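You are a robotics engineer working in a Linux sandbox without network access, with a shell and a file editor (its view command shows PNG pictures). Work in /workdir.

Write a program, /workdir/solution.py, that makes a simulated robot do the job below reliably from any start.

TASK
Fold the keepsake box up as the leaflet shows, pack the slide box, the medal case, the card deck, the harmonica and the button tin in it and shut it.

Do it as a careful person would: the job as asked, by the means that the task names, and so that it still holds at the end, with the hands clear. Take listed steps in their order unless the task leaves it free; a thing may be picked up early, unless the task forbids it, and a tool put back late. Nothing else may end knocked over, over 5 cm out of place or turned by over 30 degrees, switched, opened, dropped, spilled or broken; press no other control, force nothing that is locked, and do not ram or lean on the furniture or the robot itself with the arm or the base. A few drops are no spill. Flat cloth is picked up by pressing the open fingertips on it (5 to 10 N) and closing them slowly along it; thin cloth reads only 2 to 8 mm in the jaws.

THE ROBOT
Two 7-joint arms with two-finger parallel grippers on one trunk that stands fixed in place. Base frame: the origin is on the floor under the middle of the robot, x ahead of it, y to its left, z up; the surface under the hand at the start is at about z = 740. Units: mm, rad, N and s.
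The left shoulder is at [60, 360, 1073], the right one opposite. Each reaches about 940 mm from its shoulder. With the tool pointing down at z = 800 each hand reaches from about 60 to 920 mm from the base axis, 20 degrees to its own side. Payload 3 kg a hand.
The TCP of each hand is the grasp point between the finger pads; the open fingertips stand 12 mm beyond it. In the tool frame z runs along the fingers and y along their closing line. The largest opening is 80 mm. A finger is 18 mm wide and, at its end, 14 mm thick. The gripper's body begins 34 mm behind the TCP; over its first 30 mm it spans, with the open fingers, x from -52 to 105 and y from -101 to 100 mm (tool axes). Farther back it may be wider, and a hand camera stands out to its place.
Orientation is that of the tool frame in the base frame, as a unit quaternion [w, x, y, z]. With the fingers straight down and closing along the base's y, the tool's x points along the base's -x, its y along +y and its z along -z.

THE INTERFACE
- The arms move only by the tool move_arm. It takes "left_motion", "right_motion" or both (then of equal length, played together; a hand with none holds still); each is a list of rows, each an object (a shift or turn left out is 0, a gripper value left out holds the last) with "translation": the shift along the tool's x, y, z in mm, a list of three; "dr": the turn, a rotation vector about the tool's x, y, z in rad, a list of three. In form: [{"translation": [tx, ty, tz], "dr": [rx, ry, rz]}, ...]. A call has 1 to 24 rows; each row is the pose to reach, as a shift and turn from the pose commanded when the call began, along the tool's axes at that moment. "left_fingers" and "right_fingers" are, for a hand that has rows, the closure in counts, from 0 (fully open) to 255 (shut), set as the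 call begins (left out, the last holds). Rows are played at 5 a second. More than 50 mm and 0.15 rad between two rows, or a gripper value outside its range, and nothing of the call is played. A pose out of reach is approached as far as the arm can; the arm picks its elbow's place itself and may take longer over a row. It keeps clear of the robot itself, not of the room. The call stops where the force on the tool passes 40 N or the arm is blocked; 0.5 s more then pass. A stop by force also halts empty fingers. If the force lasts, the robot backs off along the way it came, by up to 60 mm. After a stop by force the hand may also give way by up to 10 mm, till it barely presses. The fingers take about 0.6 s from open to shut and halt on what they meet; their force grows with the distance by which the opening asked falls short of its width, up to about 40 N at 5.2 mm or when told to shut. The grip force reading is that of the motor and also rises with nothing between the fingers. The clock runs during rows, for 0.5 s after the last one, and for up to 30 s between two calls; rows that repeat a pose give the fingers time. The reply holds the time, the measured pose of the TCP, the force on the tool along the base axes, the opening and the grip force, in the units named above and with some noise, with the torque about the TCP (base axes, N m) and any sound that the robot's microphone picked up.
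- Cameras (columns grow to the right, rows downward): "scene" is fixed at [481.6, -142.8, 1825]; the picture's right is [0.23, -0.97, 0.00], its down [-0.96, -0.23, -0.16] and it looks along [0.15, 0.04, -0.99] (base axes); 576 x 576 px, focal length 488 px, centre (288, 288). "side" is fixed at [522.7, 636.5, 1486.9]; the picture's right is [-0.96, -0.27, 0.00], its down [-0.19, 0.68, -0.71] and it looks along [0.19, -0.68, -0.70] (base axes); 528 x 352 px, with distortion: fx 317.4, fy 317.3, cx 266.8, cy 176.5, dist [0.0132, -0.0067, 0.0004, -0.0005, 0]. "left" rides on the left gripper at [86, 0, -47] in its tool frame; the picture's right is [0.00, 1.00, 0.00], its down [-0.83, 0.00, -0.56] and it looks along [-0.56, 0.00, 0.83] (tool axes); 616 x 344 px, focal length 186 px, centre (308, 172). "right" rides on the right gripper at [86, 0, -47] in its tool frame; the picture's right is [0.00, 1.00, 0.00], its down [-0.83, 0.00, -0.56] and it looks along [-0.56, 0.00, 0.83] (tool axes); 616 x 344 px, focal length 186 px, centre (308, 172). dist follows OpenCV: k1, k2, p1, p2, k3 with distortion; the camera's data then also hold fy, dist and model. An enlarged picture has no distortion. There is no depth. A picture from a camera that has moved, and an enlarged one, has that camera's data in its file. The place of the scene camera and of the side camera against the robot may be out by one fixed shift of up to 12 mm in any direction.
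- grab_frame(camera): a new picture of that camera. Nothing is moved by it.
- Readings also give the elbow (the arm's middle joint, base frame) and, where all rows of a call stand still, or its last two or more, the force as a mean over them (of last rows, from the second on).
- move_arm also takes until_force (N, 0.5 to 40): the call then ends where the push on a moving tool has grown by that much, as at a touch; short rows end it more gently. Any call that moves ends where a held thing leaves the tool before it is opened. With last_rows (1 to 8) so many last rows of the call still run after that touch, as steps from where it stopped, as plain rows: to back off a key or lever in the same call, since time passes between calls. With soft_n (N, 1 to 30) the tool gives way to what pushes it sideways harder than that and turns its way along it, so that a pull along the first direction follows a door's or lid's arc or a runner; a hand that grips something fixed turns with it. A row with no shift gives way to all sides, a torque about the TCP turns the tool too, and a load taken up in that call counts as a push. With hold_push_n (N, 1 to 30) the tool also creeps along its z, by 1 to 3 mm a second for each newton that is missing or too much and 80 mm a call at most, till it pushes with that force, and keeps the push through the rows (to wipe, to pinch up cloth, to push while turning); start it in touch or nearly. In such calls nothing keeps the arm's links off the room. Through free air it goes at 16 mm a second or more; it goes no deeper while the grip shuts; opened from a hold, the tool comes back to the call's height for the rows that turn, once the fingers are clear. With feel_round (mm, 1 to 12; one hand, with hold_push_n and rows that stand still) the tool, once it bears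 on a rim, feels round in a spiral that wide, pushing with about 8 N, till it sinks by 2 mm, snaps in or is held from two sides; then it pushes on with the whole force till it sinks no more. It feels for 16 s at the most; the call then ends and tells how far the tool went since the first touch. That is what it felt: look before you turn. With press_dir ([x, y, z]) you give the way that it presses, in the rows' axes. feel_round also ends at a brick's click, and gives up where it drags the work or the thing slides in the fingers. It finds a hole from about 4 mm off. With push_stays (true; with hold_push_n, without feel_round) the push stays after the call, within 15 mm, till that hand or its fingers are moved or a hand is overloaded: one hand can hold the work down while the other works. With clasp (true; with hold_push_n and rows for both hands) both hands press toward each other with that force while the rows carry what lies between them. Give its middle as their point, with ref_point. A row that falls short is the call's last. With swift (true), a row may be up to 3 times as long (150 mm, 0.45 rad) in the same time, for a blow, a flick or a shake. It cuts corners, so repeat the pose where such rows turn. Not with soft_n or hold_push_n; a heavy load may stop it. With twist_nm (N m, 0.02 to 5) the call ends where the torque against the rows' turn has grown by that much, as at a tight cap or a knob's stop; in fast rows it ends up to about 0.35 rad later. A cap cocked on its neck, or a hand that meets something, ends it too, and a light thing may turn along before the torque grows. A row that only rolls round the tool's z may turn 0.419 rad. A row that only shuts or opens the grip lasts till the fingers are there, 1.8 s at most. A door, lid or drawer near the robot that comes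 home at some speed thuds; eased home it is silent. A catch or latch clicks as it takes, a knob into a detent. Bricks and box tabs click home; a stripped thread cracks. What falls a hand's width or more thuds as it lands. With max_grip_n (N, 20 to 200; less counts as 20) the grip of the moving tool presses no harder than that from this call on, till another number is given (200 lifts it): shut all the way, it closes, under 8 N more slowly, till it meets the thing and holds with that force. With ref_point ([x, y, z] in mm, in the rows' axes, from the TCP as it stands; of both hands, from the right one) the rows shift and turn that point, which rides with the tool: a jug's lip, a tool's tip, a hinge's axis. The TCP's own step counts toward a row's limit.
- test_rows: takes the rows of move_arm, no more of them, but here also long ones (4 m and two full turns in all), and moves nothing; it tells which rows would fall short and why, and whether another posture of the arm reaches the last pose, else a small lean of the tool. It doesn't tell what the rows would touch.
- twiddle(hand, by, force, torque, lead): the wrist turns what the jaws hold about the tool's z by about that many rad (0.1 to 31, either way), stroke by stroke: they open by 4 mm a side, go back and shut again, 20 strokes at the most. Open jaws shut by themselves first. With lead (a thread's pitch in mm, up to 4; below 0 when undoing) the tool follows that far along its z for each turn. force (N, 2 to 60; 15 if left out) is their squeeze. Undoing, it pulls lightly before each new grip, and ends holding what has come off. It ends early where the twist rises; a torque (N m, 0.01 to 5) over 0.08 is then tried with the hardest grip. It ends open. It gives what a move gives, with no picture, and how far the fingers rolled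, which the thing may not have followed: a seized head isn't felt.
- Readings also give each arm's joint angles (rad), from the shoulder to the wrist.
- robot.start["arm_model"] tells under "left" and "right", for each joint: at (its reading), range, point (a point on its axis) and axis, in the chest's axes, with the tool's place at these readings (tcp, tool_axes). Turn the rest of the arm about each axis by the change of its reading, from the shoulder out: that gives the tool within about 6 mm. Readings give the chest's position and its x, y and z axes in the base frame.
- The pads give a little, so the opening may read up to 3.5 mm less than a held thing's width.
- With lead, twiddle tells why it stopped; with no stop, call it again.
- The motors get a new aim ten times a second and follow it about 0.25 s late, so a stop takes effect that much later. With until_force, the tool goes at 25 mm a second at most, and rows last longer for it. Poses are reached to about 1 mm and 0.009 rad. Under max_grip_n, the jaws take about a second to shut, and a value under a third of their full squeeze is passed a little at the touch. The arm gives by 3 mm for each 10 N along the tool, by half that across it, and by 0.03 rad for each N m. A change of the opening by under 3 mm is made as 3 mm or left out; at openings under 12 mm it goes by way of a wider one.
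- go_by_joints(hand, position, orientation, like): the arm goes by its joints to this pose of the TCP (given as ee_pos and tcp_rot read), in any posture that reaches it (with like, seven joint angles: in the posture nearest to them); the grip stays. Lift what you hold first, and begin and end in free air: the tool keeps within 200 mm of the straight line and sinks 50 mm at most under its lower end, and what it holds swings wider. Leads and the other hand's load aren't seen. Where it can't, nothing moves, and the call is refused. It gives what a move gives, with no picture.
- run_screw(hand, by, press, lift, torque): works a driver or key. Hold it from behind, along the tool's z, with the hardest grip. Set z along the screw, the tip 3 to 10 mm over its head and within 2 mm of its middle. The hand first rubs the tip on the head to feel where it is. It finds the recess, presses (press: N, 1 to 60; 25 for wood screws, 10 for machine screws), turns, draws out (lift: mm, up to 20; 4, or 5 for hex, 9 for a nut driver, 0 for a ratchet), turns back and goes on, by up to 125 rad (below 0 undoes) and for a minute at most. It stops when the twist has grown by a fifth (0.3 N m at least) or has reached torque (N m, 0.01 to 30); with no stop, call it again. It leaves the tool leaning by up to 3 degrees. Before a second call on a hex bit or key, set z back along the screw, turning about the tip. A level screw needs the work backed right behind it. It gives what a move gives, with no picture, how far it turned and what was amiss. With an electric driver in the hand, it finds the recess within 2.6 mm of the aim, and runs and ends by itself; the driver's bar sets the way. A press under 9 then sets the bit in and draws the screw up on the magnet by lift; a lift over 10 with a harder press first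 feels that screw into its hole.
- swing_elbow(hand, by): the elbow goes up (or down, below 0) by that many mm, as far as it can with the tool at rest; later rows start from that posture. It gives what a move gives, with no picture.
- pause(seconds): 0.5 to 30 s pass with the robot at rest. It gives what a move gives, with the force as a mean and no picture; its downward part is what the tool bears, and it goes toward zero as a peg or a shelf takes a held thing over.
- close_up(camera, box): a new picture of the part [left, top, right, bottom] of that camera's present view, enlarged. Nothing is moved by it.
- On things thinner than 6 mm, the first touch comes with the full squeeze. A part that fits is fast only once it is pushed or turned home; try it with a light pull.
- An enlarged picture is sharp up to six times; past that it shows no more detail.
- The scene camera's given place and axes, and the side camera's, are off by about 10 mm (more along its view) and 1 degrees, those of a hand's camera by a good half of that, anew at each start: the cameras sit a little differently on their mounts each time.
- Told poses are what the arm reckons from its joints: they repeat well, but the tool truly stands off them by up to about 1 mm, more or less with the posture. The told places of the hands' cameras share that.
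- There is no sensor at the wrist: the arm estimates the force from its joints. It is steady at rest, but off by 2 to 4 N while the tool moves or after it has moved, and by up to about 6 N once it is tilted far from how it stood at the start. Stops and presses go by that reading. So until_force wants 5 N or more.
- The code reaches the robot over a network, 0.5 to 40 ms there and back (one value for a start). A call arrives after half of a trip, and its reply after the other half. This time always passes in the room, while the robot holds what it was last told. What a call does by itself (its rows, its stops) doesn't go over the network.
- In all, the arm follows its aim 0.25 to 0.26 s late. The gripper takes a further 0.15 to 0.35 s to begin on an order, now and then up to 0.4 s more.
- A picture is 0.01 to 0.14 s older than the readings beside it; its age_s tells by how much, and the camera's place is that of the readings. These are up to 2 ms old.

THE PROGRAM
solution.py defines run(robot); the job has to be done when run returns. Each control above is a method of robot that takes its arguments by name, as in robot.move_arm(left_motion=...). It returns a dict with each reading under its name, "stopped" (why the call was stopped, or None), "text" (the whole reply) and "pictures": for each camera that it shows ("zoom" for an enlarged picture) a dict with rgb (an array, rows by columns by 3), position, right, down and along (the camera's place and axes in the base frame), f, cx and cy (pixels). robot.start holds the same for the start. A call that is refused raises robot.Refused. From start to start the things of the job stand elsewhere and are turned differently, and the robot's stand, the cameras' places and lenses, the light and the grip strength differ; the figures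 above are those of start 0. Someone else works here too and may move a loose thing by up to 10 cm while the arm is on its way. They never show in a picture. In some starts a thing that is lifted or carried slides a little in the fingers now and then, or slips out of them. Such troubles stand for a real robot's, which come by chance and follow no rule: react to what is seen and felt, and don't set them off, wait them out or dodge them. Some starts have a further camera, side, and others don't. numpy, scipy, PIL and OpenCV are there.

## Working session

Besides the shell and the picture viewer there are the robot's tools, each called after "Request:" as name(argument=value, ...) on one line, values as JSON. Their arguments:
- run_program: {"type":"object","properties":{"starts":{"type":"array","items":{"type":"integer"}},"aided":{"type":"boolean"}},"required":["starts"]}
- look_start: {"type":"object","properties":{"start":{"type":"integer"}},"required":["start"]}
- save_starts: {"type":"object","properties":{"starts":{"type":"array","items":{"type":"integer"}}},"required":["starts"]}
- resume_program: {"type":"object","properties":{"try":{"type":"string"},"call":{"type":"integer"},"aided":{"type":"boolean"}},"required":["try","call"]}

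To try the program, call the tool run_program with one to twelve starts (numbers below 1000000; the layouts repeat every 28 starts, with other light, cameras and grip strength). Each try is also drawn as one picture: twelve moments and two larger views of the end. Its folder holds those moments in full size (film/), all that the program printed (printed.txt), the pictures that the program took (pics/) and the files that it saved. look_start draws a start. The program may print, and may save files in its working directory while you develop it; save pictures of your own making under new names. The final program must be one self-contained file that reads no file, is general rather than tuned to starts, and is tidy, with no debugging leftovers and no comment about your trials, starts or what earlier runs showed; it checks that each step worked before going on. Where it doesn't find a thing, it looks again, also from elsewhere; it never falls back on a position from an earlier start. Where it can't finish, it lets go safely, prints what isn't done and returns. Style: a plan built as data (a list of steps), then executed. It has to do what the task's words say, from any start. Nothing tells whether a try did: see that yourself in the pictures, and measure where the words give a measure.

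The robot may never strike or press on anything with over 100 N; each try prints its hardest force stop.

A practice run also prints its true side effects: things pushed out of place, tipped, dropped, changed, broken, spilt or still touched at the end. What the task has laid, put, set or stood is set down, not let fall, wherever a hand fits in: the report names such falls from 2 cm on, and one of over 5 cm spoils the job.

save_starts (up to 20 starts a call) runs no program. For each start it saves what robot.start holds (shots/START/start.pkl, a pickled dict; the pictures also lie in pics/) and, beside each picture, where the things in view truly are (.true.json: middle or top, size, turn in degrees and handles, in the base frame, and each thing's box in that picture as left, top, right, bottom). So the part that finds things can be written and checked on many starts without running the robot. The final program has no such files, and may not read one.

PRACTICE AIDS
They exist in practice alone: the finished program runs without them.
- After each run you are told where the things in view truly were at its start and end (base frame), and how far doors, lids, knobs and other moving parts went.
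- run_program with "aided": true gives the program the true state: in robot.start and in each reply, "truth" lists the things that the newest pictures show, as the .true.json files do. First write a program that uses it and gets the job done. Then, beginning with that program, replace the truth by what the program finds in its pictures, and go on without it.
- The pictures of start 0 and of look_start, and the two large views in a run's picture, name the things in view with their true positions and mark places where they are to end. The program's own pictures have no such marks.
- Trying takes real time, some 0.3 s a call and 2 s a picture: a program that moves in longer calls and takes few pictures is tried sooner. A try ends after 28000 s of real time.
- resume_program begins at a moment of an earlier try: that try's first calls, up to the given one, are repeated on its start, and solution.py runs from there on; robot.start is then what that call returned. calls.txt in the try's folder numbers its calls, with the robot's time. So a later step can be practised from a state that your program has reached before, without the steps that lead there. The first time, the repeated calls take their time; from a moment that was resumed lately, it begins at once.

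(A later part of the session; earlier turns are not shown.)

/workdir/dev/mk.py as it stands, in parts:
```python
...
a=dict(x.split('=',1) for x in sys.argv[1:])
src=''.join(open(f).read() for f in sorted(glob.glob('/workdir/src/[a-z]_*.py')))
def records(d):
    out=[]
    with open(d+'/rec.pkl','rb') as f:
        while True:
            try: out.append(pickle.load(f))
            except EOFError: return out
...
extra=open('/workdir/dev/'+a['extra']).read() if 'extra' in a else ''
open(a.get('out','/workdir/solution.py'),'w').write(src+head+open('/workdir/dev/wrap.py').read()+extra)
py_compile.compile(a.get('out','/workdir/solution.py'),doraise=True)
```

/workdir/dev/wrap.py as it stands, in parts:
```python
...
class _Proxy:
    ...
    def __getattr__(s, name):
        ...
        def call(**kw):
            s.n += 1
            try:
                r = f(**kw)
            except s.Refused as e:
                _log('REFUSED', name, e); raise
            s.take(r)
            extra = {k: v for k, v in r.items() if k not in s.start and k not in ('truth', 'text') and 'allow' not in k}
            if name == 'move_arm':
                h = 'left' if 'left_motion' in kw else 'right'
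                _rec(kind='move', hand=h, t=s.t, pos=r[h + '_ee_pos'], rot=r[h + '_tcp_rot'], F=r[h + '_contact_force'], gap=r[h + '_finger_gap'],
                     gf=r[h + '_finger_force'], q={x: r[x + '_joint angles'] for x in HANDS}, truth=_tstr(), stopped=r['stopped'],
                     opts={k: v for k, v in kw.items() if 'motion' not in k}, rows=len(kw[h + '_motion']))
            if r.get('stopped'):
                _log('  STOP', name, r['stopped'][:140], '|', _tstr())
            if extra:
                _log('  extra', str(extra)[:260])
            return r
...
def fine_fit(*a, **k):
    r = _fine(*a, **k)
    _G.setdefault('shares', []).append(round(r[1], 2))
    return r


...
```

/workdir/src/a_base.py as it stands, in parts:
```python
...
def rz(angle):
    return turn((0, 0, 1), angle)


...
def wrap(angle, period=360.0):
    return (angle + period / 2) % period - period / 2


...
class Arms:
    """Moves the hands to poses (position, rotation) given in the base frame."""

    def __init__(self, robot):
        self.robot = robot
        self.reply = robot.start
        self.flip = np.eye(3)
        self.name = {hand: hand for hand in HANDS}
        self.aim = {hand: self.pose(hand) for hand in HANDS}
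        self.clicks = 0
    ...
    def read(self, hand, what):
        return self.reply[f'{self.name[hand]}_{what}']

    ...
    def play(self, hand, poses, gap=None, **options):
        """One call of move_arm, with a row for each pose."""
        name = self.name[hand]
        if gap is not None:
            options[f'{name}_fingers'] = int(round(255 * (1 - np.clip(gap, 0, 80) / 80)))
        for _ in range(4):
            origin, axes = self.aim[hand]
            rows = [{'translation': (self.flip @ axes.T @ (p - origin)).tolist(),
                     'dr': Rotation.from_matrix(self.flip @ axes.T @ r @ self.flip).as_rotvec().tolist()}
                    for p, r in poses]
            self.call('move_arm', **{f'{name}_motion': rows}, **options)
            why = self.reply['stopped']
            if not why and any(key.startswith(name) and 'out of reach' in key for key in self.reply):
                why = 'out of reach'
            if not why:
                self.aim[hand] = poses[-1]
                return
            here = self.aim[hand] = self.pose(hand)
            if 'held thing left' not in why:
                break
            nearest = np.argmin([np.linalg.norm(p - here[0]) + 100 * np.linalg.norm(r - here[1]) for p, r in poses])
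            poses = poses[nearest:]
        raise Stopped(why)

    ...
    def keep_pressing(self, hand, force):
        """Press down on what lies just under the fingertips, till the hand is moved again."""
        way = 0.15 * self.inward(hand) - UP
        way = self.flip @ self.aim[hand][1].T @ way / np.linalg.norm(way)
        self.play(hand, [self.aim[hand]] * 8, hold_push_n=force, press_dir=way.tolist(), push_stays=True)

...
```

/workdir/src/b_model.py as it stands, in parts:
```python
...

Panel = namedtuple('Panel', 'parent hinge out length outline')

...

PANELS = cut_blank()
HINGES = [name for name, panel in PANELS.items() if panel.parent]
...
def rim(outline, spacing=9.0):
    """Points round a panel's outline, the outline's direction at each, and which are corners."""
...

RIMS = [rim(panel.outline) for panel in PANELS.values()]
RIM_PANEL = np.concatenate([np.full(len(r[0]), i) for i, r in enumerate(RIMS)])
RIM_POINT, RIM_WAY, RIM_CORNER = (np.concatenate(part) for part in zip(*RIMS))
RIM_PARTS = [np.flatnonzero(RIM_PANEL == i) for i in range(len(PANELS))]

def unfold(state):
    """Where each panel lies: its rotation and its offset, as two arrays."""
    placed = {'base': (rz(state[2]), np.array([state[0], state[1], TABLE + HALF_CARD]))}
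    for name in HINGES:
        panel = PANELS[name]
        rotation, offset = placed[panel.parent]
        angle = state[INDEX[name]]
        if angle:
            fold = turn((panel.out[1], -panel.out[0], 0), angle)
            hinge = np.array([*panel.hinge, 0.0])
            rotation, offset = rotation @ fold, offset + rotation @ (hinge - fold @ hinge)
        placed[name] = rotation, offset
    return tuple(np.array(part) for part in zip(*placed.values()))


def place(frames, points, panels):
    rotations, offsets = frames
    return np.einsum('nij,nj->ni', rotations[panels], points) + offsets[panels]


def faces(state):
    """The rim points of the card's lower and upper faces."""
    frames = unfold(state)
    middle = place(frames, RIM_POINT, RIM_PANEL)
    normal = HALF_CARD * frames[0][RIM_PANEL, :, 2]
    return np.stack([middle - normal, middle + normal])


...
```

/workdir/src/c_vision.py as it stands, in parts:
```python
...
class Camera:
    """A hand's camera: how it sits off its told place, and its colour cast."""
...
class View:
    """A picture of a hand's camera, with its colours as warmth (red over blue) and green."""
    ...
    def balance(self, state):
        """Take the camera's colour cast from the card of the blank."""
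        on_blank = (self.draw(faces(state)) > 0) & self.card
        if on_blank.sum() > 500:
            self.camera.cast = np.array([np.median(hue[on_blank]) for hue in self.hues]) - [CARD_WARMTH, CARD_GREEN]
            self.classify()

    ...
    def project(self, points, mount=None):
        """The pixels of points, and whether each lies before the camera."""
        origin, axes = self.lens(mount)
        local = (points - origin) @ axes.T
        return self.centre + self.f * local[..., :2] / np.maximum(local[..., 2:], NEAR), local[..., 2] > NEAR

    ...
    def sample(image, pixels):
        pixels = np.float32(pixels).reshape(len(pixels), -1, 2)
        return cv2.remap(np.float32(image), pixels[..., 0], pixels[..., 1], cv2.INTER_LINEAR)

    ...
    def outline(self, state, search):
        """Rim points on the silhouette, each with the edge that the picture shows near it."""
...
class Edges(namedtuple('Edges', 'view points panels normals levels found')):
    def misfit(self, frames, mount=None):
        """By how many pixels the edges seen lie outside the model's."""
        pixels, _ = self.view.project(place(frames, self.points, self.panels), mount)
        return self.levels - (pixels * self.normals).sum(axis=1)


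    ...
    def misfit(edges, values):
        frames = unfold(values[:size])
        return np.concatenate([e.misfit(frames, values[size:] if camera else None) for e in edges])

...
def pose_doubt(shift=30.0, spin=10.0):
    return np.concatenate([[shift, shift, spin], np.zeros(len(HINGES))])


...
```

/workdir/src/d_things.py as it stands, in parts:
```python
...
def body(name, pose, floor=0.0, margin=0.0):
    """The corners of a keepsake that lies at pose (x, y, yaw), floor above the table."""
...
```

```bash
cd /workdir; python3 - <<'E'
import re
s=open('dev/wrap.py').read()
s=s.replace("and 'allow' not in k}","and not any(w in k for w in ('allow', 'mean force', 'taken', 'stops so far', 'stopped in'))}")
s=s.replace("r['stopped'][:140]","r['stopped'][:95]")
open('dev/wrap.py','w').write(s)
E
cat > dev/off.py <<'E'
"""offline helpers: from off import *"""
import sys,glob,pickle,json,os
import numpy as np,cv2
from PIL import Image
np.set_printoptions(precision=1,suppress=True,linewidth=200)
exec(''.join(open(f).read() for f in sorted(glob.glob('/workdir/src/[a-z]_*.py'))))
class Run:
    def __init__(s,name):
        s.d=glob.glob(f'/workdir/runs/{name}')[0] if glob.glob(f'/workdir/runs/{name}') else glob.glob(f'/workdir/runs/{name}*')[0]
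        s.r=[]
        with open(s.d+'/rec.pkl','rb') as f:
            while True:
                try: s.r.append(pickle.load(f))
                except EOFError: break
        s.vr={r['n']:r for r in s.r if r['kind']=='view'}
        files=sorted((f for f in glob.glob(s.d+'/pics/*.json') if f.endswith(('left.json','right.json'))),key=lambda f:int(os.path.basename(f).split('_')[0]))
        files=[(f,json.load(open(f))) for f in files]
        s.file={}
        for n,r in s.vr.items():
            for i,(f,j) in enumerate(files):
                if np.abs(np.array(j['position'])-r['picture']['position']).max()<0.12 and np.abs(np.array(j['along'])-r['picture']['along']).max()<2e-3:
                    s.file[n]=f[:-5]+'.png'; files=files[i+1:]; break
    def of(s,kind): return [r for r in s.r if r['kind']==kind]
    def rgb(s,n): return np.array(Image.open(s.file[n]).convert('RGB'))
    def view(s,n,cam=None):
        r=s.vr[n]
        if cam is None:
            cam=Camera(); cam.mount=r['mount'].copy(); cam.cast=r['cast'].copy()
        v=View(dict(r['picture'],rgb=s.rgb(n)),cam,r['flip'],r['tool'],r['gap'],r['load']); v.rgb=s.rgb(n); v.n=n; v.rec=r
        return v
    def moves(s,a,b):
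        for r in s.of('move'):
            if a<=r['n']<=b:
                print(f"#{r['n']} {r['hand'][0]} rows{r['rows']}",np.array(r['pos'])-[0,0,740],'F',np.array(r['F']),f"g{r['gap']:.1f} gf{r['gf']:.0f}",{k.replace('_fingers',''):(round(80*(1-v/255),1) if 'fingers' in k else v) for k,v in r['opts'].items() if k!='press_dir'},r['truth'],'STOP' if r['stopped'] else '')
def overlay(v,state,k=2,things=()):
    im=cv2.resize(v.rgb,None,fx=k,fy=k,interpolation=cv2.INTER_CUBIC)
    if state is not None:
        px,seen=v.project(faces(state)[1])
        for part in RIM_PARTS:
            if seen[part].all(): cv2.polylines(im,[np.int32(((px[part]+.5)*k-.5)*16)],True,(0,0,255),1,cv2.LINE_AA,4)
        e=v.outline(state,5)
        if e:
            m=e.misfit(unfold(state)); p,_=v.project(place(unfold(state),e.points,e.panels))
            for q,nn,mm,f in zip(p,e.normals,m,e.found):
                cv2.circle(im,tuple(np.int32((q+nn*mm+.5)*k)),2,(0,255,0) if f and abs(mm)<1.2 else (255,0,0) if f else (255,0,255),-1)
    for name,pose,floor in things:
        cv2.polylines(im,[np.int32(cv2.convexHull(np.float32(v.project(body(name,pose,floor))[0]))*k+k/2)],True,(255,0,255),1)
    cv2.putText(im,str(v.n),(5,20),0,.7,(255,255,0),2)
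    return im
def sheet(ims,cols=2,out='/workdir/tmp/m.png'):
    ims=list(ims)
    while len(ims)%cols: ims.append(np.zeros_like(ims[0]))
    Image.fromarray(np.vstack([np.hstack(ims[i:i+cols]) for i in range(0,len(ims),cols)])).save(out)
E
cat > tmp/a.py <<'E'
import sys; sys.path.insert(0,'/workdir/dev')
from off import *
R=Run('080_start0'); R.moves(54,59); R.moves(77,86); R.moves(146,155)
R2=Run('080_start12'); R2.moves(60,65)
R=Run('080_start5')
cam=Camera(); vs=[R.view(n,cam) for n in (23,26,29,32)]
st=np.zeros(17); st[:3]=604,-97,-6
for v in vs: v.balance(st)
for i in range(3): st,sh=fine_fit(vs,st,pose_doubt(),cam)
print(st[:3],sh,cam.mount)
sheet([overlay(v,st,1.5) for v in vs])
E
python3 tmp/a.py
```

```text
#56 l rows2 [614.7 344.9  42.7] F [ 0.4 -0.1  0.9] g72.5 gf0 {} T 678 -171 12  
#57 l rows5 [615.2 344.9  21.3] F [ 0.6 -0.1  0.8] g72.5 gf0 {'until_force': 9} T 678 -171 12  
#58 l rows6 [615.2 345.1  21.4] F [-0.4 -0.1 -1.2] g53.8 gf19 {'max_grip_n': 20, 'left': 0.0} T 678 -171 12  STOP
#59 l rows4 [615.3 345.3  21.5] F [-0.7  0.2 -0.7] g65.5 gf0 {'max_grip_n': 200, 'left': 65.9} T 678 -171 12  
#77 l rows4 [627.2  73.6  17.3] F [ 1.5 -1.9  2. ] g79.6 gf0 {} T 678 -171 12  
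#78 l rows1 [627.2  73.2  15.4] F [ 0.8 -1.2  3.8] g79.6 gf0 {} T 678 -171 12  
#79 l rows1 [627.2  73.2  15.2] F [ 2.3 -2.1  9.2] g79.6 gf0 {} T 678 -171 12  
#80 l rows1 [627.2  73.2  15.2] F [-0.4 -0.7 15.4] g79.6 gf0 {} T 678 -171 12  
#81 l rows1 [627.2  73.2  15.2] F [ 0.7 -2.8 15.2] g79.6 gf0 {} T 678 -171 12  
#82 l rows1 [627.2  73.2  15.1] F [-0.2 -2.4 17.2] g79.6 gf0 {} T 678 -171 12  
#83 l rows16 [612.4 226.8  15. ] F [ 0.4 -8.3 19.3] g79.2 gf0 {} T 653 -69 7  
#84 l rows1 [609.6 231.8  36.2] F [ 1.5 -1.2  0.9] g79.6 gf0 {} T 652 -68 7  
#85 l rows2 [609.5 231.3  79.8] F [1.  0.1 1. ] g79.6 gf0 {} T 652 -68 7  
#86 l rows2 [612.  199.1 152.3] F [ 1.1  0.8 -0.3] g79.6 gf0 {} T 652 -68 7  
#146 l rows4 [612.7 226.1  18.4] F [1.9 0.7 1.3] g79.6 gf0 {} T 631 -23 4  
#147 l rows1 [612.1 226.2  15.3] F [2.7 0.7 2.3] g79.6 gf0 {} T 631 -23 4  
#148 l rows1 [612.  226.2  15.2] F [1.2 1.5 9.4] g79.6 gf0 {} T 631 -23 4  
#149 l rows1 [612.  226.2  15.2] F [ 0.6  0.  13.5] g79.6 gf0 {} T 631 -23 4  
#150 l rows1 [612.  226.2  15.1] F [ 1.8  0.5 17.1] g79.6 gf0 {} T 631 -23 4  
#151 l rows3 [611.3 227.3  15.2] F [ 0.7 -6.1 16.3] g79.2 gf0 {} T 631 -23 4  
#152 l rows1 [609.6 230.8  37.2] F [ 1.9  0.7 -0.3] g79.6 gf0 {} T 630 -23 4  
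#153 l rows2 [609.3 231.   80.3] F [ 1.1 -1.5 -0.6] g79.6 gf0 {} T 630 -23 4  
#154 l rows2 [612.5 199.8 152.3] F [-0.9 -0.1  0.3] g79.6 gf0 {} T 630 -23 4  
#62 r rows3 [ 509.6 -193.3   42.7] F [1.  0.8 0.5] g44.9 gf0 {} T 708 -6 -7  
#63 r rows5 [ 510.3 -193.8   31.2] F [0.8 0.4 0.2] g44.9 gf0 {'until_force': 9} T 708 -6 -7  STOP
#64 r rows2 [ 509.2 -193.3  100.6] F [ 0.1  1.6 -0.6] g44.9 gf0 {} T 708 -6 -7  
#65 r rows1 [ 509.4 -193.6  105.2] F [ 0.2  2.1 -0.5] g44.9 gf0 {} T 708 -6 -7  
[601.9 -98.3  -5.6] 0.7446300715990454 [-1.7 -0.8 -3.5  1.  -0.4 -0. ]
```

View /workdir/tmp/m.png

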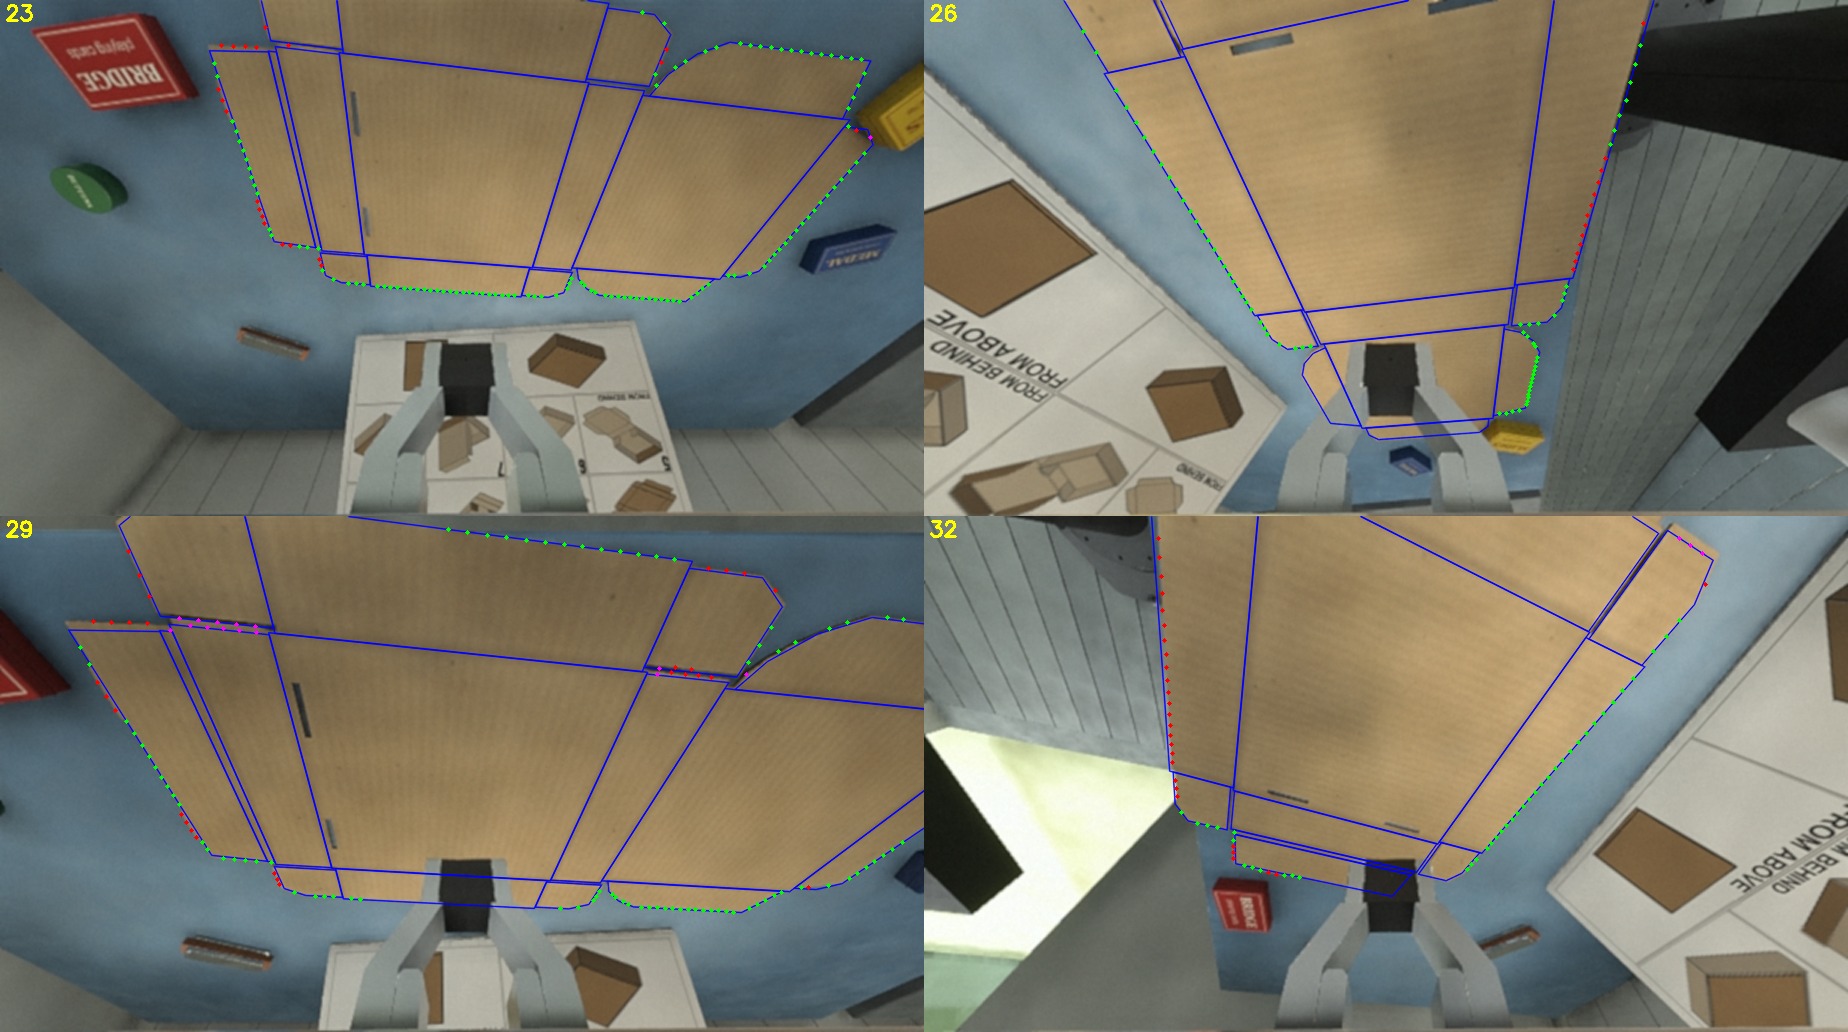

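```bash
cd /workdir; cat > tmp/ba.py <<'E'
import sys; sys.path.insert(0,'/workdir/dev')
from off import *
from scipy.optimize import least_squares
# segments of the rim, shared between mirror halves
seg={}; SEG=[]; T=[]; NRM=[]
for name,p in PANELS.items():
    c=np.array(p.outline); mid=c.mean(0)
    for a,b in zip(c,np.roll(c,-1,0)):
        L=np.linalg.norm(b-a); n=max(2,int(round(L/9)))
        nr=np.array([(b-a)[1],-(b-a)[0]])/L
        if nr@((a+b)/2-mid)<0: nr=-nr
        ka,kb=(round(abs(a[0]),1),round(a[1],1)),(round(abs(b[0]),1),round(b[1],1))
        key=(name.replace('near ','').replace('far ',''),)+tuple(sorted([ka,kb]))
        k=seg.setdefault(key,len(seg))
        for i in range(n):
            SEG.append(k); T.append(0.5 if ka==kb else i/n if ka<kb else 1-i/n); NRM.append([*nr,0])
SEG,T,NRM=map(np.array,(SEG,T,NRM))
sets=[]
for run in sys.argv[1:]:
    R=Run(run); steps={r['number']:r['n'] for r in R.of('step')}
    tr=R.vr[max(n for n in R.vr if n<=steps[2])]['true'][:3]
    for n in sorted(R.vr):
        if n>steps[1] and np.isfinite(R.vr[n]['true'][0]): tr=R.vr[n]['true'][:3]; break
    ns=[n for n in sorted(R.vr) if n>steps[1]][:8]
    cams=[Camera(),Camera()]
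    vs=[R.view(n,cams[i//4]) for i,n in enumerate(ns)]
    st=np.zeros(17); st[:3]=tr
    for v in vs: v.balance(st)
    for k in (0,1):
        s=st
        for i in range(3): s,sh=fine_fit(vs[4*k:4*k+4],s,pose_doubt(0.5,0.3),cams[k])
    sets.append((tr,st,cams,vs))
x=np.zeros(2*len(seg)+15*len(sets))
for i,(tr,st,cams,vs) in enumerate(sets): x[2*len(seg)+15*i:][:15]=np.r_[st[:3],cams[0].mount,cams[1].mount]
for it in range(2):
    E=[]
    for i,(tr,st,cams,vs) in enumerate(sets):
        y=x[2*len(seg)+15*i:][:15]; st[:3]=y[:3]; cams[0].mount=y[3:9].copy(); cams[1].mount=y[9:].copy()
        for j,v in enumerate(vs):
            e=v.outline(st,8)
            idx=np.array([np.flatnonzero((abs(RIM_POINT[:,:2]-p[:2]).max(1)<1e-6)&(RIM_PANEL==k))[0] for p,k in zip(e.points,e.panels)])
            E.append((i,j//4,e,idx))
    def res(x):
        o=x[:2*len(seg)].reshape(-1,2); d=(o[SEG,0]*(1-T)+o[SEG,1]*T)[:,None]*NRM; out=[x[:2*len(seg)]/10]
        fr=[unfold(np.r_[x[2*len(seg)+15*i:][:3],np.zeros(14)]) for i in range(len(sets))]
        for i,k,e,idx in E:
            y=x[2*len(seg)+15*i:][:15]
            out.append(e._replace(points=e.points+d[idx]).misfit(fr[i],y[3+6*k:9+6*k])[e.found])
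        for i,s in enumerate(sets):
            y=x[2*len(seg)+15*i:][:15]; out+= [(y[:3]-s[0])/[.3,.3,.3]*.5,y[3:]/np.tile([6,6,6,1,1,1],2)*.5]
        return np.concatenate(out)
    r=least_squares(res,x,loss='cauchy',f_scale=0.6,max_nfev=25); x=r.x
    print('med',np.median(abs(r.fun)),(abs(r.fun)<1.2).mean())
cnt=np.bincount(np.concatenate([SEG[idx[e.found]] for _,_,e,idx in E]),minlength=len(seg))
for key,k in seg.items():
    if cnt[k]>8: print(key,cnt[k],x[2*k:2*k+2])
for i,s in enumerate(sets): y=x[2*len(seg)+15*i:][:15]; print(y[:3]-s[0],y[3:9].round(2).tolist(),y[9:].round(2).tolist())
# mosaic
g=np.stack(np.meshgrid(np.arange(-230,420,1/2.8),np.arange(-170,170,1/2.8)),-1)[...,::-1]
acc=0;W=0
for i,(tr,st,cams,vs) in enumerate(sets):
    y=x[2*len(seg)+15*i:][:15]; cams[0].mount=y[3:9]; cams[1].mount=y[9:]
    P=np.insert(g,2,743,axis=-1)@rz(y[2]).T+[y[0],y[1],0]
    for v in vs:
        px,seen=v.project(P); w=seen*v.sample(v.free,px)/np.linalg.norm(P-v.origin,axis=-1)**5
        acc=acc+v.sample(v.warmth,px)*w; W=W+w
im=np.uint8(np.clip((acc/(W+1e-30)+.35)*260,0,255)); im=cv2.cvtColor(im,cv2.COLOR_GRAY2RGB)
for p in PANELS.values(): cv2.polylines(im,[np.int32((np.array(p.outline)[:,::-1]+[230,170])*2.8*16)],True,(255,0,0),1,cv2.LINE_AA,4)
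Image.fromarray(im).save('/workdir/tmp/m.png')
E
time python3 tmp/ba.py 080_start0 080_start5 080_start12
```

```text
med 0.1597827125886937 0.974745417515275
med 0.15607171126183061 0.9759281925744594
('wall top', (np.float64(97.0), np.float64(-164.1)), (np.float64(97.0), np.float64(-157.6))) 17 [1.8 1.8]
('inner wall', (np.float64(92.5), np.float64(-212.0)), (np.float64(96.5), np.float64(-164.1))) 90 [3.7 2.5]
('inner wall', (np.float64(92.5), np.float64(-212.0)), (np.float64(92.5), np.float64(-212.0))) 209 [2.6 2.6]
('back wall', (np.float64(100.6), np.float64(106.5)), (np.float64(100.6), np.float64(157.6))) 14 [1.  0.9]
('flap', (np.float64(91.0), np.float64(360.5)), (np.float64(91.0), np.float64(385.0))) 46 [ 2.1 -4.9]
('flap', (np.float64(79.0), np.float64(403.0)), (np.float64(91.0), np.float64(385.0))) 22 [-1.6 -1.6]
('flap', (np.float64(79.0), np.float64(403.0)), (np.float64(79.0), np.float64(403.0))) 177 [1.6 1.6]
('side', (np.float64(153.0), np.float64(-103.2)), (np.float64(153.0), np.float64(103.2))) 631 [-0.1 -0.3]
('front ear', (np.float64(150.3), np.float64(-141.2)), (np.float64(150.3), np.float64(-103.2))) 74 [0.7 0.4]
('front ear', (np.float64(139.8), np.float64(-160.2)), (np.float64(150.3), np.float64(-141.2))) 21 [2.2 2.2]
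('front ear', (np.float64(104.1), np.float64(-160.2)), (np.float64(139.8), np.float64(-160.2))) 74 [3.4 3.3]
('back ear', (np.float64(150.3), np.float64(103.2)), (np.float64(150.3), np.float64(141.2))) 96 [0.4 0.6]
('back ear', (np.float64(139.8), np.float64(160.2)), (np.float64(150.3), np.float64(141.2))) 37 [1.5 1.5]
('back ear', (np.float64(104.1), np.float64(160.2)), (np.float64(139.8), np.float64(160.2))) 112 [2.3 2.5]
('back ear', (np.float64(104.1), np.float64(103.2)), (np.float64(104.1), np.float64(160.2))) 12 [-1.  -0.6]
('wing', (np.float64(97.0), np.float64(164.0)), (np.float64(114.0), np.float64(172.0))) 26 [0.7 0.7]
('wing', (np.float64(114.0), np.float64(172.0)), (np.float64(130.0), np.float64(189.0))) 68 [ 0.3 -1.2]
('wing', (np.float64(130.0), np.float64(189.0)), (np.float64(140.0), np.float64(211.0))) 68 [-1.4 -0.4]
('wing', (np.float64(140.0), np.float64(211.0)), (np.float64(140.0), np.float64(337.5))) 394 [0.3 0.2]
('wing', (np.float64(97.0), np.float64(353.0)), (np.float64(140.0), np.float64(337.5))) 115 [2.4 1. ]
[-0.5 -1.9 -0.6] [4.73, 2.54, -6.5, -0.32, 0.57, -0.82] [-2.19, 4.94, 0.07, -0.07, -0.06, -0.51]
[-0.5 -0.   0.5] [1.35, -8.11, -5.63, -0.08, -0.1, 0.49] [-2.81, 2.52, -3.38, 0.67, -0.49, -0.05]
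[-1.2  1.3 -0.1] [-0.04, 2.37, 0.66, 0.04, -0.48, 0.06] [0.48, 3.82, -1.71, 0.14, -0.46, 0.31]
real	0m21.600s
user	0m19.522s
sys	0m1.583s
```

View /workdir/tmp/m.png

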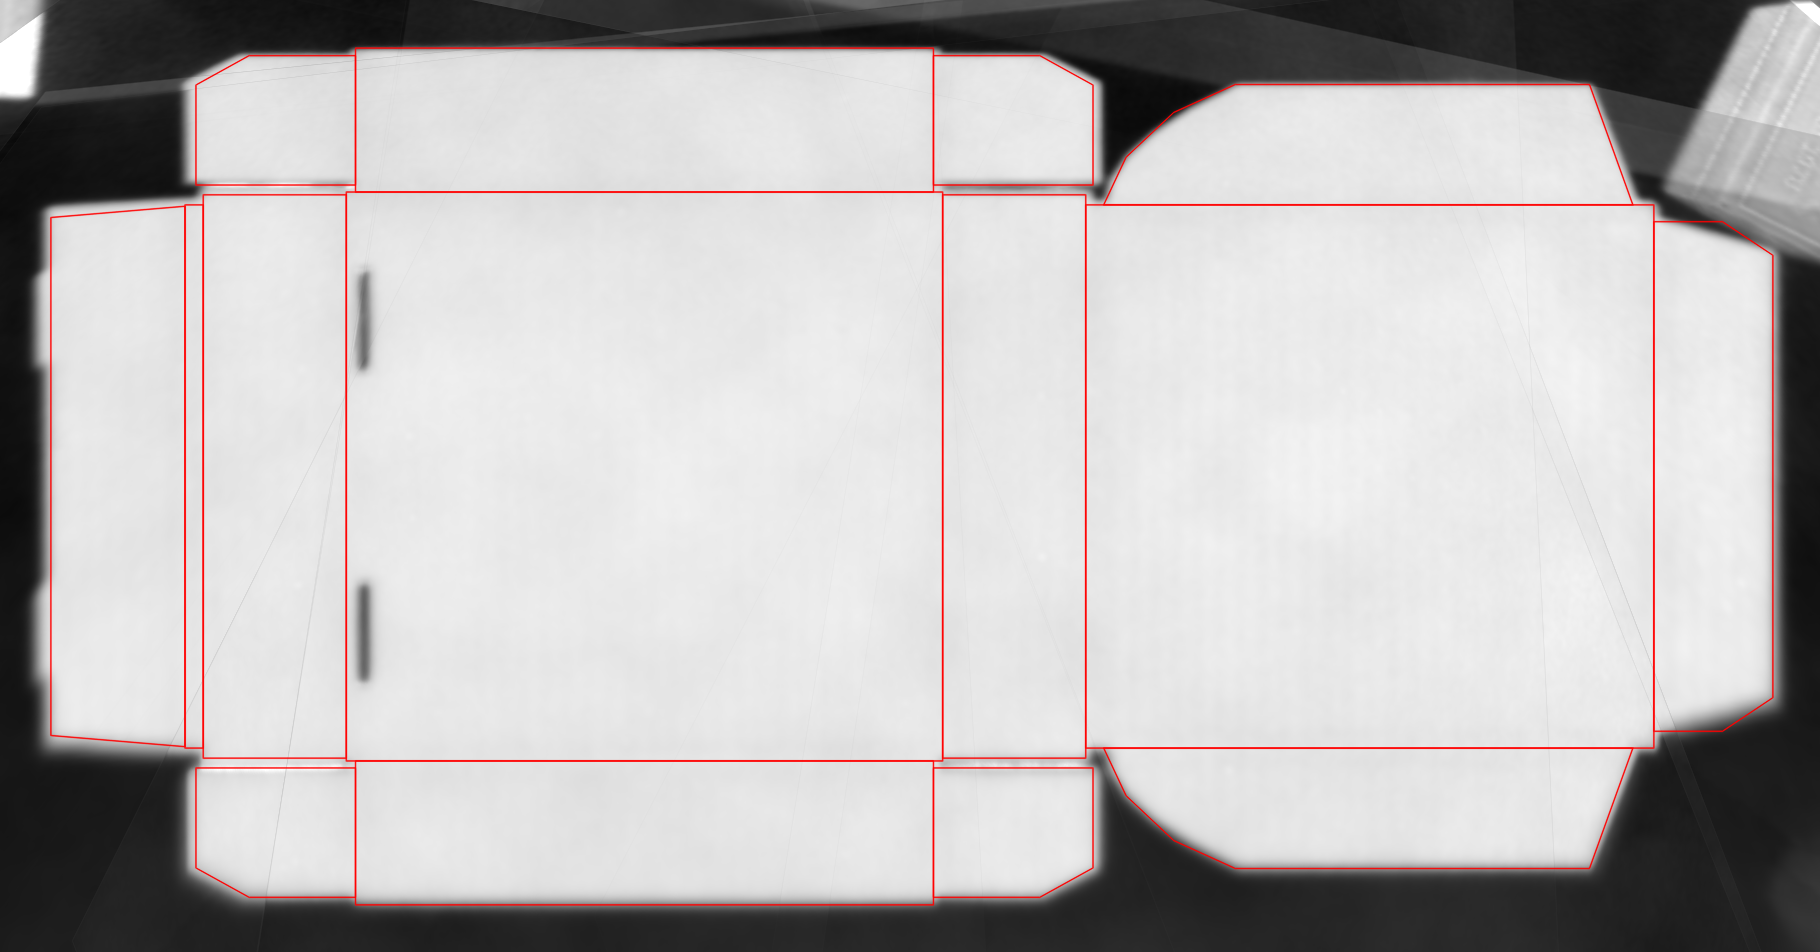

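```bash
cd /workdir; python3 - <<'E'
s=open('src/b_model.py').read()
a=s.index("Panel = namedtuple"); b=s.index("PANELS = cut_blank()")
s=s[:a]+'''Panel = namedtuple('Panel', 'parent hinge out length pieces')     # the pieces are convex outlines


def both_halves(half):
    return half + [(-x, y) for x, y in reversed(half)]


def cut_blank():
    """The panels of the flat blank, each after the one that it hangs on."""
    def strip(parent, start, end, half_widths, *more):
        outline = both_halves(list(zip(half_widths, (start, end))))
        return Panel(parent, (0, start), (0, np.sign(end)), abs(end - start), [outline, *more])

    tabs = [[(s * 38, -212), (s * 73, -212), (s * 73, -217), (s * 38, -217)] for s in (-1, 1)]
    panels = {
        'base': Panel(None, None, None, None, [both_halves([(101.6, -106.5), (101.6, 106.5)])]),
        'front wall': strip('base', -106.5, -157.6, (101.6, 101.6)),
        'wall top': strip('front wall', -157.6, -164.1, (98.8, 98.8)),
        'inner wall': strip('wall top', -164.1, -213.5, (99.0, 96.2), *tabs),
        'back wall': strip('base', 106.5, 157.6, (101.6, 101.6)),
        'lid': strip('back wall', 157.6, 360.5, (97.0, 97.0)),
        'flap': strip('lid', 360.5, 404.6, (93.0, 79.0)),
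    }
    for name, s in (('near', -1), ('far', 1)):
        side = [(101.6, -103.2), (153.0, -103.2), (153.0, 103.2), (101.6, 103.2)]
        panels[f'{name} side'] = Panel('base', (s * 101.6, 0), (s, 0), 51.4, [[(s * x, y) for x, y in side]])
        for end, e in (('front', -1), ('back', 1)):
            ear = [(104.8, 103.2), (150.8, 103.2), (150.8, 144.0), (140.5, 163.0), (104.8, 163.0)]
            panels[f'{name} {end} ear'] = Panel(f'{name} side', (s * 127, e * 103.2), (0, e), 59.8,
                                                [[(s * x, e * y) for x, y in ear]])
        wing = [(97.0, 163.0), (114.0, 171.5), (129.0, 190.0), (140.2, 212.0), (140.2, 338.5), (97.0, 355.5)]
        panels[f'{name} wing'] = Panel('lid', (s * 97, 240), (s, 0), 43.2, [[(s * x, y) for x, y in wing]])
    return panels


'''+s[b:]
a=s.index("RIMS = ["); b=s.index("def unfold")
s=s[:a]+'''RIMS = [(i, rim(outline)) for i, panel in enumerate(PANELS.values()) for outline in panel.pieces]
RIM_POINT, RIM_WAY, RIM_CORNER = (np.concatenate(part) for part in zip(*(parts for _, parts in RIMS)))
RIM_PANEL = np.concatenate([np.full(len(parts[0]), i) for i, parts in RIMS])
RIM_PARTS = np.split(np.arange(len(RIM_POINT)), np.cumsum([len(parts[0]) for _, parts in RIMS])[:-1])


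'''+s[b:]
open('src/b_model.py','w').write(s)
s=open('tmp/ba.py').read()
s=s.replace("for name,p in PANELS.items():\n    c=np.array(p.outline)","for name,ol in [(n,o) for n,p in PANELS.items() for o in p.pieces]:\n    c=np.array(ol)")
s=s.replace("for p in PANELS.values(): cv2.polylines(im,[np.int32((np.array(p.outline)","for ol in [o for p in PANELS.values() for o in p.pieces]: cv2.polylines(im,[np.int32((np.array(ol)")
s=s.replace("print(key,cnt","print(key[0],np.array(key[1:]).tolist(),cnt")
open('tmp/ba.py','w').write(s)
E
python3 tmp/ba.py 080_start0 080_start5 080_start12
cat > tmp/a.py <<'E'
import sys; sys.path.insert(0,'/workdir/dev')
from off import *
R=Run('080_start12')
ims=[]
for n in (61,68,71,77):
    v=R.view(n); st=[r for r in R.of('sight') if r['views']==[n]][0]['state']
    ims.append(overlay(v,st,1.4,[('harmonica',R.vr[n]['things']['harmonica'],0)]))
sheet(ims,out='/workdir/tmp/m1.png')
E
python3 tmp/a.py
```

```text
med 0.14615567058834245 0.9879855826992391
med 0.14268119181048178 0.9903498190591074
inner wall [[96.2, -213.5], [99.0, -164.1]] 92 [-0.1  0. ]
inner wall [[96.2, -213.5], [96.2, -213.5]] 148 [0.6 0.6]
inner wall [[73, -217], [73, -212]] 9 [0.7 0.7]
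inner wall [[38, -217], [73, -217]] 62 [0.1 0. ]
flap [[79.0, 404.6], [93.0, 360.5]] 89 [ 1.5 -0. ]
flap [[79.0, 404.6], [79.0, 404.6]] 176 [0. 0.]
side [[153.0, -103.2], [153.0, 103.2]] 631 [-0.1 -0.3]
front ear [[150.8, -144.0], [150.8, -103.2]] 99 [ 0.2 -0. ]
front ear [[140.5, -163.0], [150.8, -144.0]] 21 [0.4 0.4]
front ear [[104.8, -163.0], [140.5, -163.0]] 74 [0.6 0.5]
back ear [[150.8, 103.2], [150.8, 144.0]] 128 [-0.1  0.2]
back ear [[140.5, 163.0], [150.8, 144.0]] 37 [-0.3 -0.3]
back ear [[104.8, 163.0], [140.5, 163.0]] 101 [-0.3 -0.4]
back ear [[104.8, 103.2], [104.8, 163.0]] 11 [-0.2 -0.1]
wing [[114.0, 171.5], [129.0, 190.0]] 68 [0.  0.3]
wing [[129.0, 190.0], [140.2, 212.0]] 68 [-0.1 -0.1]
wing [[140.2, 212.0], [140.2, 338.5]] 393 [ 0.1 -0. ]
wing [[97.0, 355.5], [140.2, 338.5]] 115 [ 0.1 -0. ]
[-0.5 -1.9 -0.6] [4.67, 2.56, -6.52, -0.32, 0.57, -0.83] [-2.31, 4.88, 0.08, -0.07, -0.08, -0.52]
[-0.7 -0.   0.4] [1.43, -8.11, -5.66, -0.08, -0.08, 0.47] [-2.86, 2.3, -3.26, 0.69, -0.5, -0.07]
[-1.2  1.4 -0.1] [0.11, 2.38, 0.63, 0.05, -0.46, 0.09] [0.52, 4.02, -1.81, 0.11, -0.46, 0.31]
```

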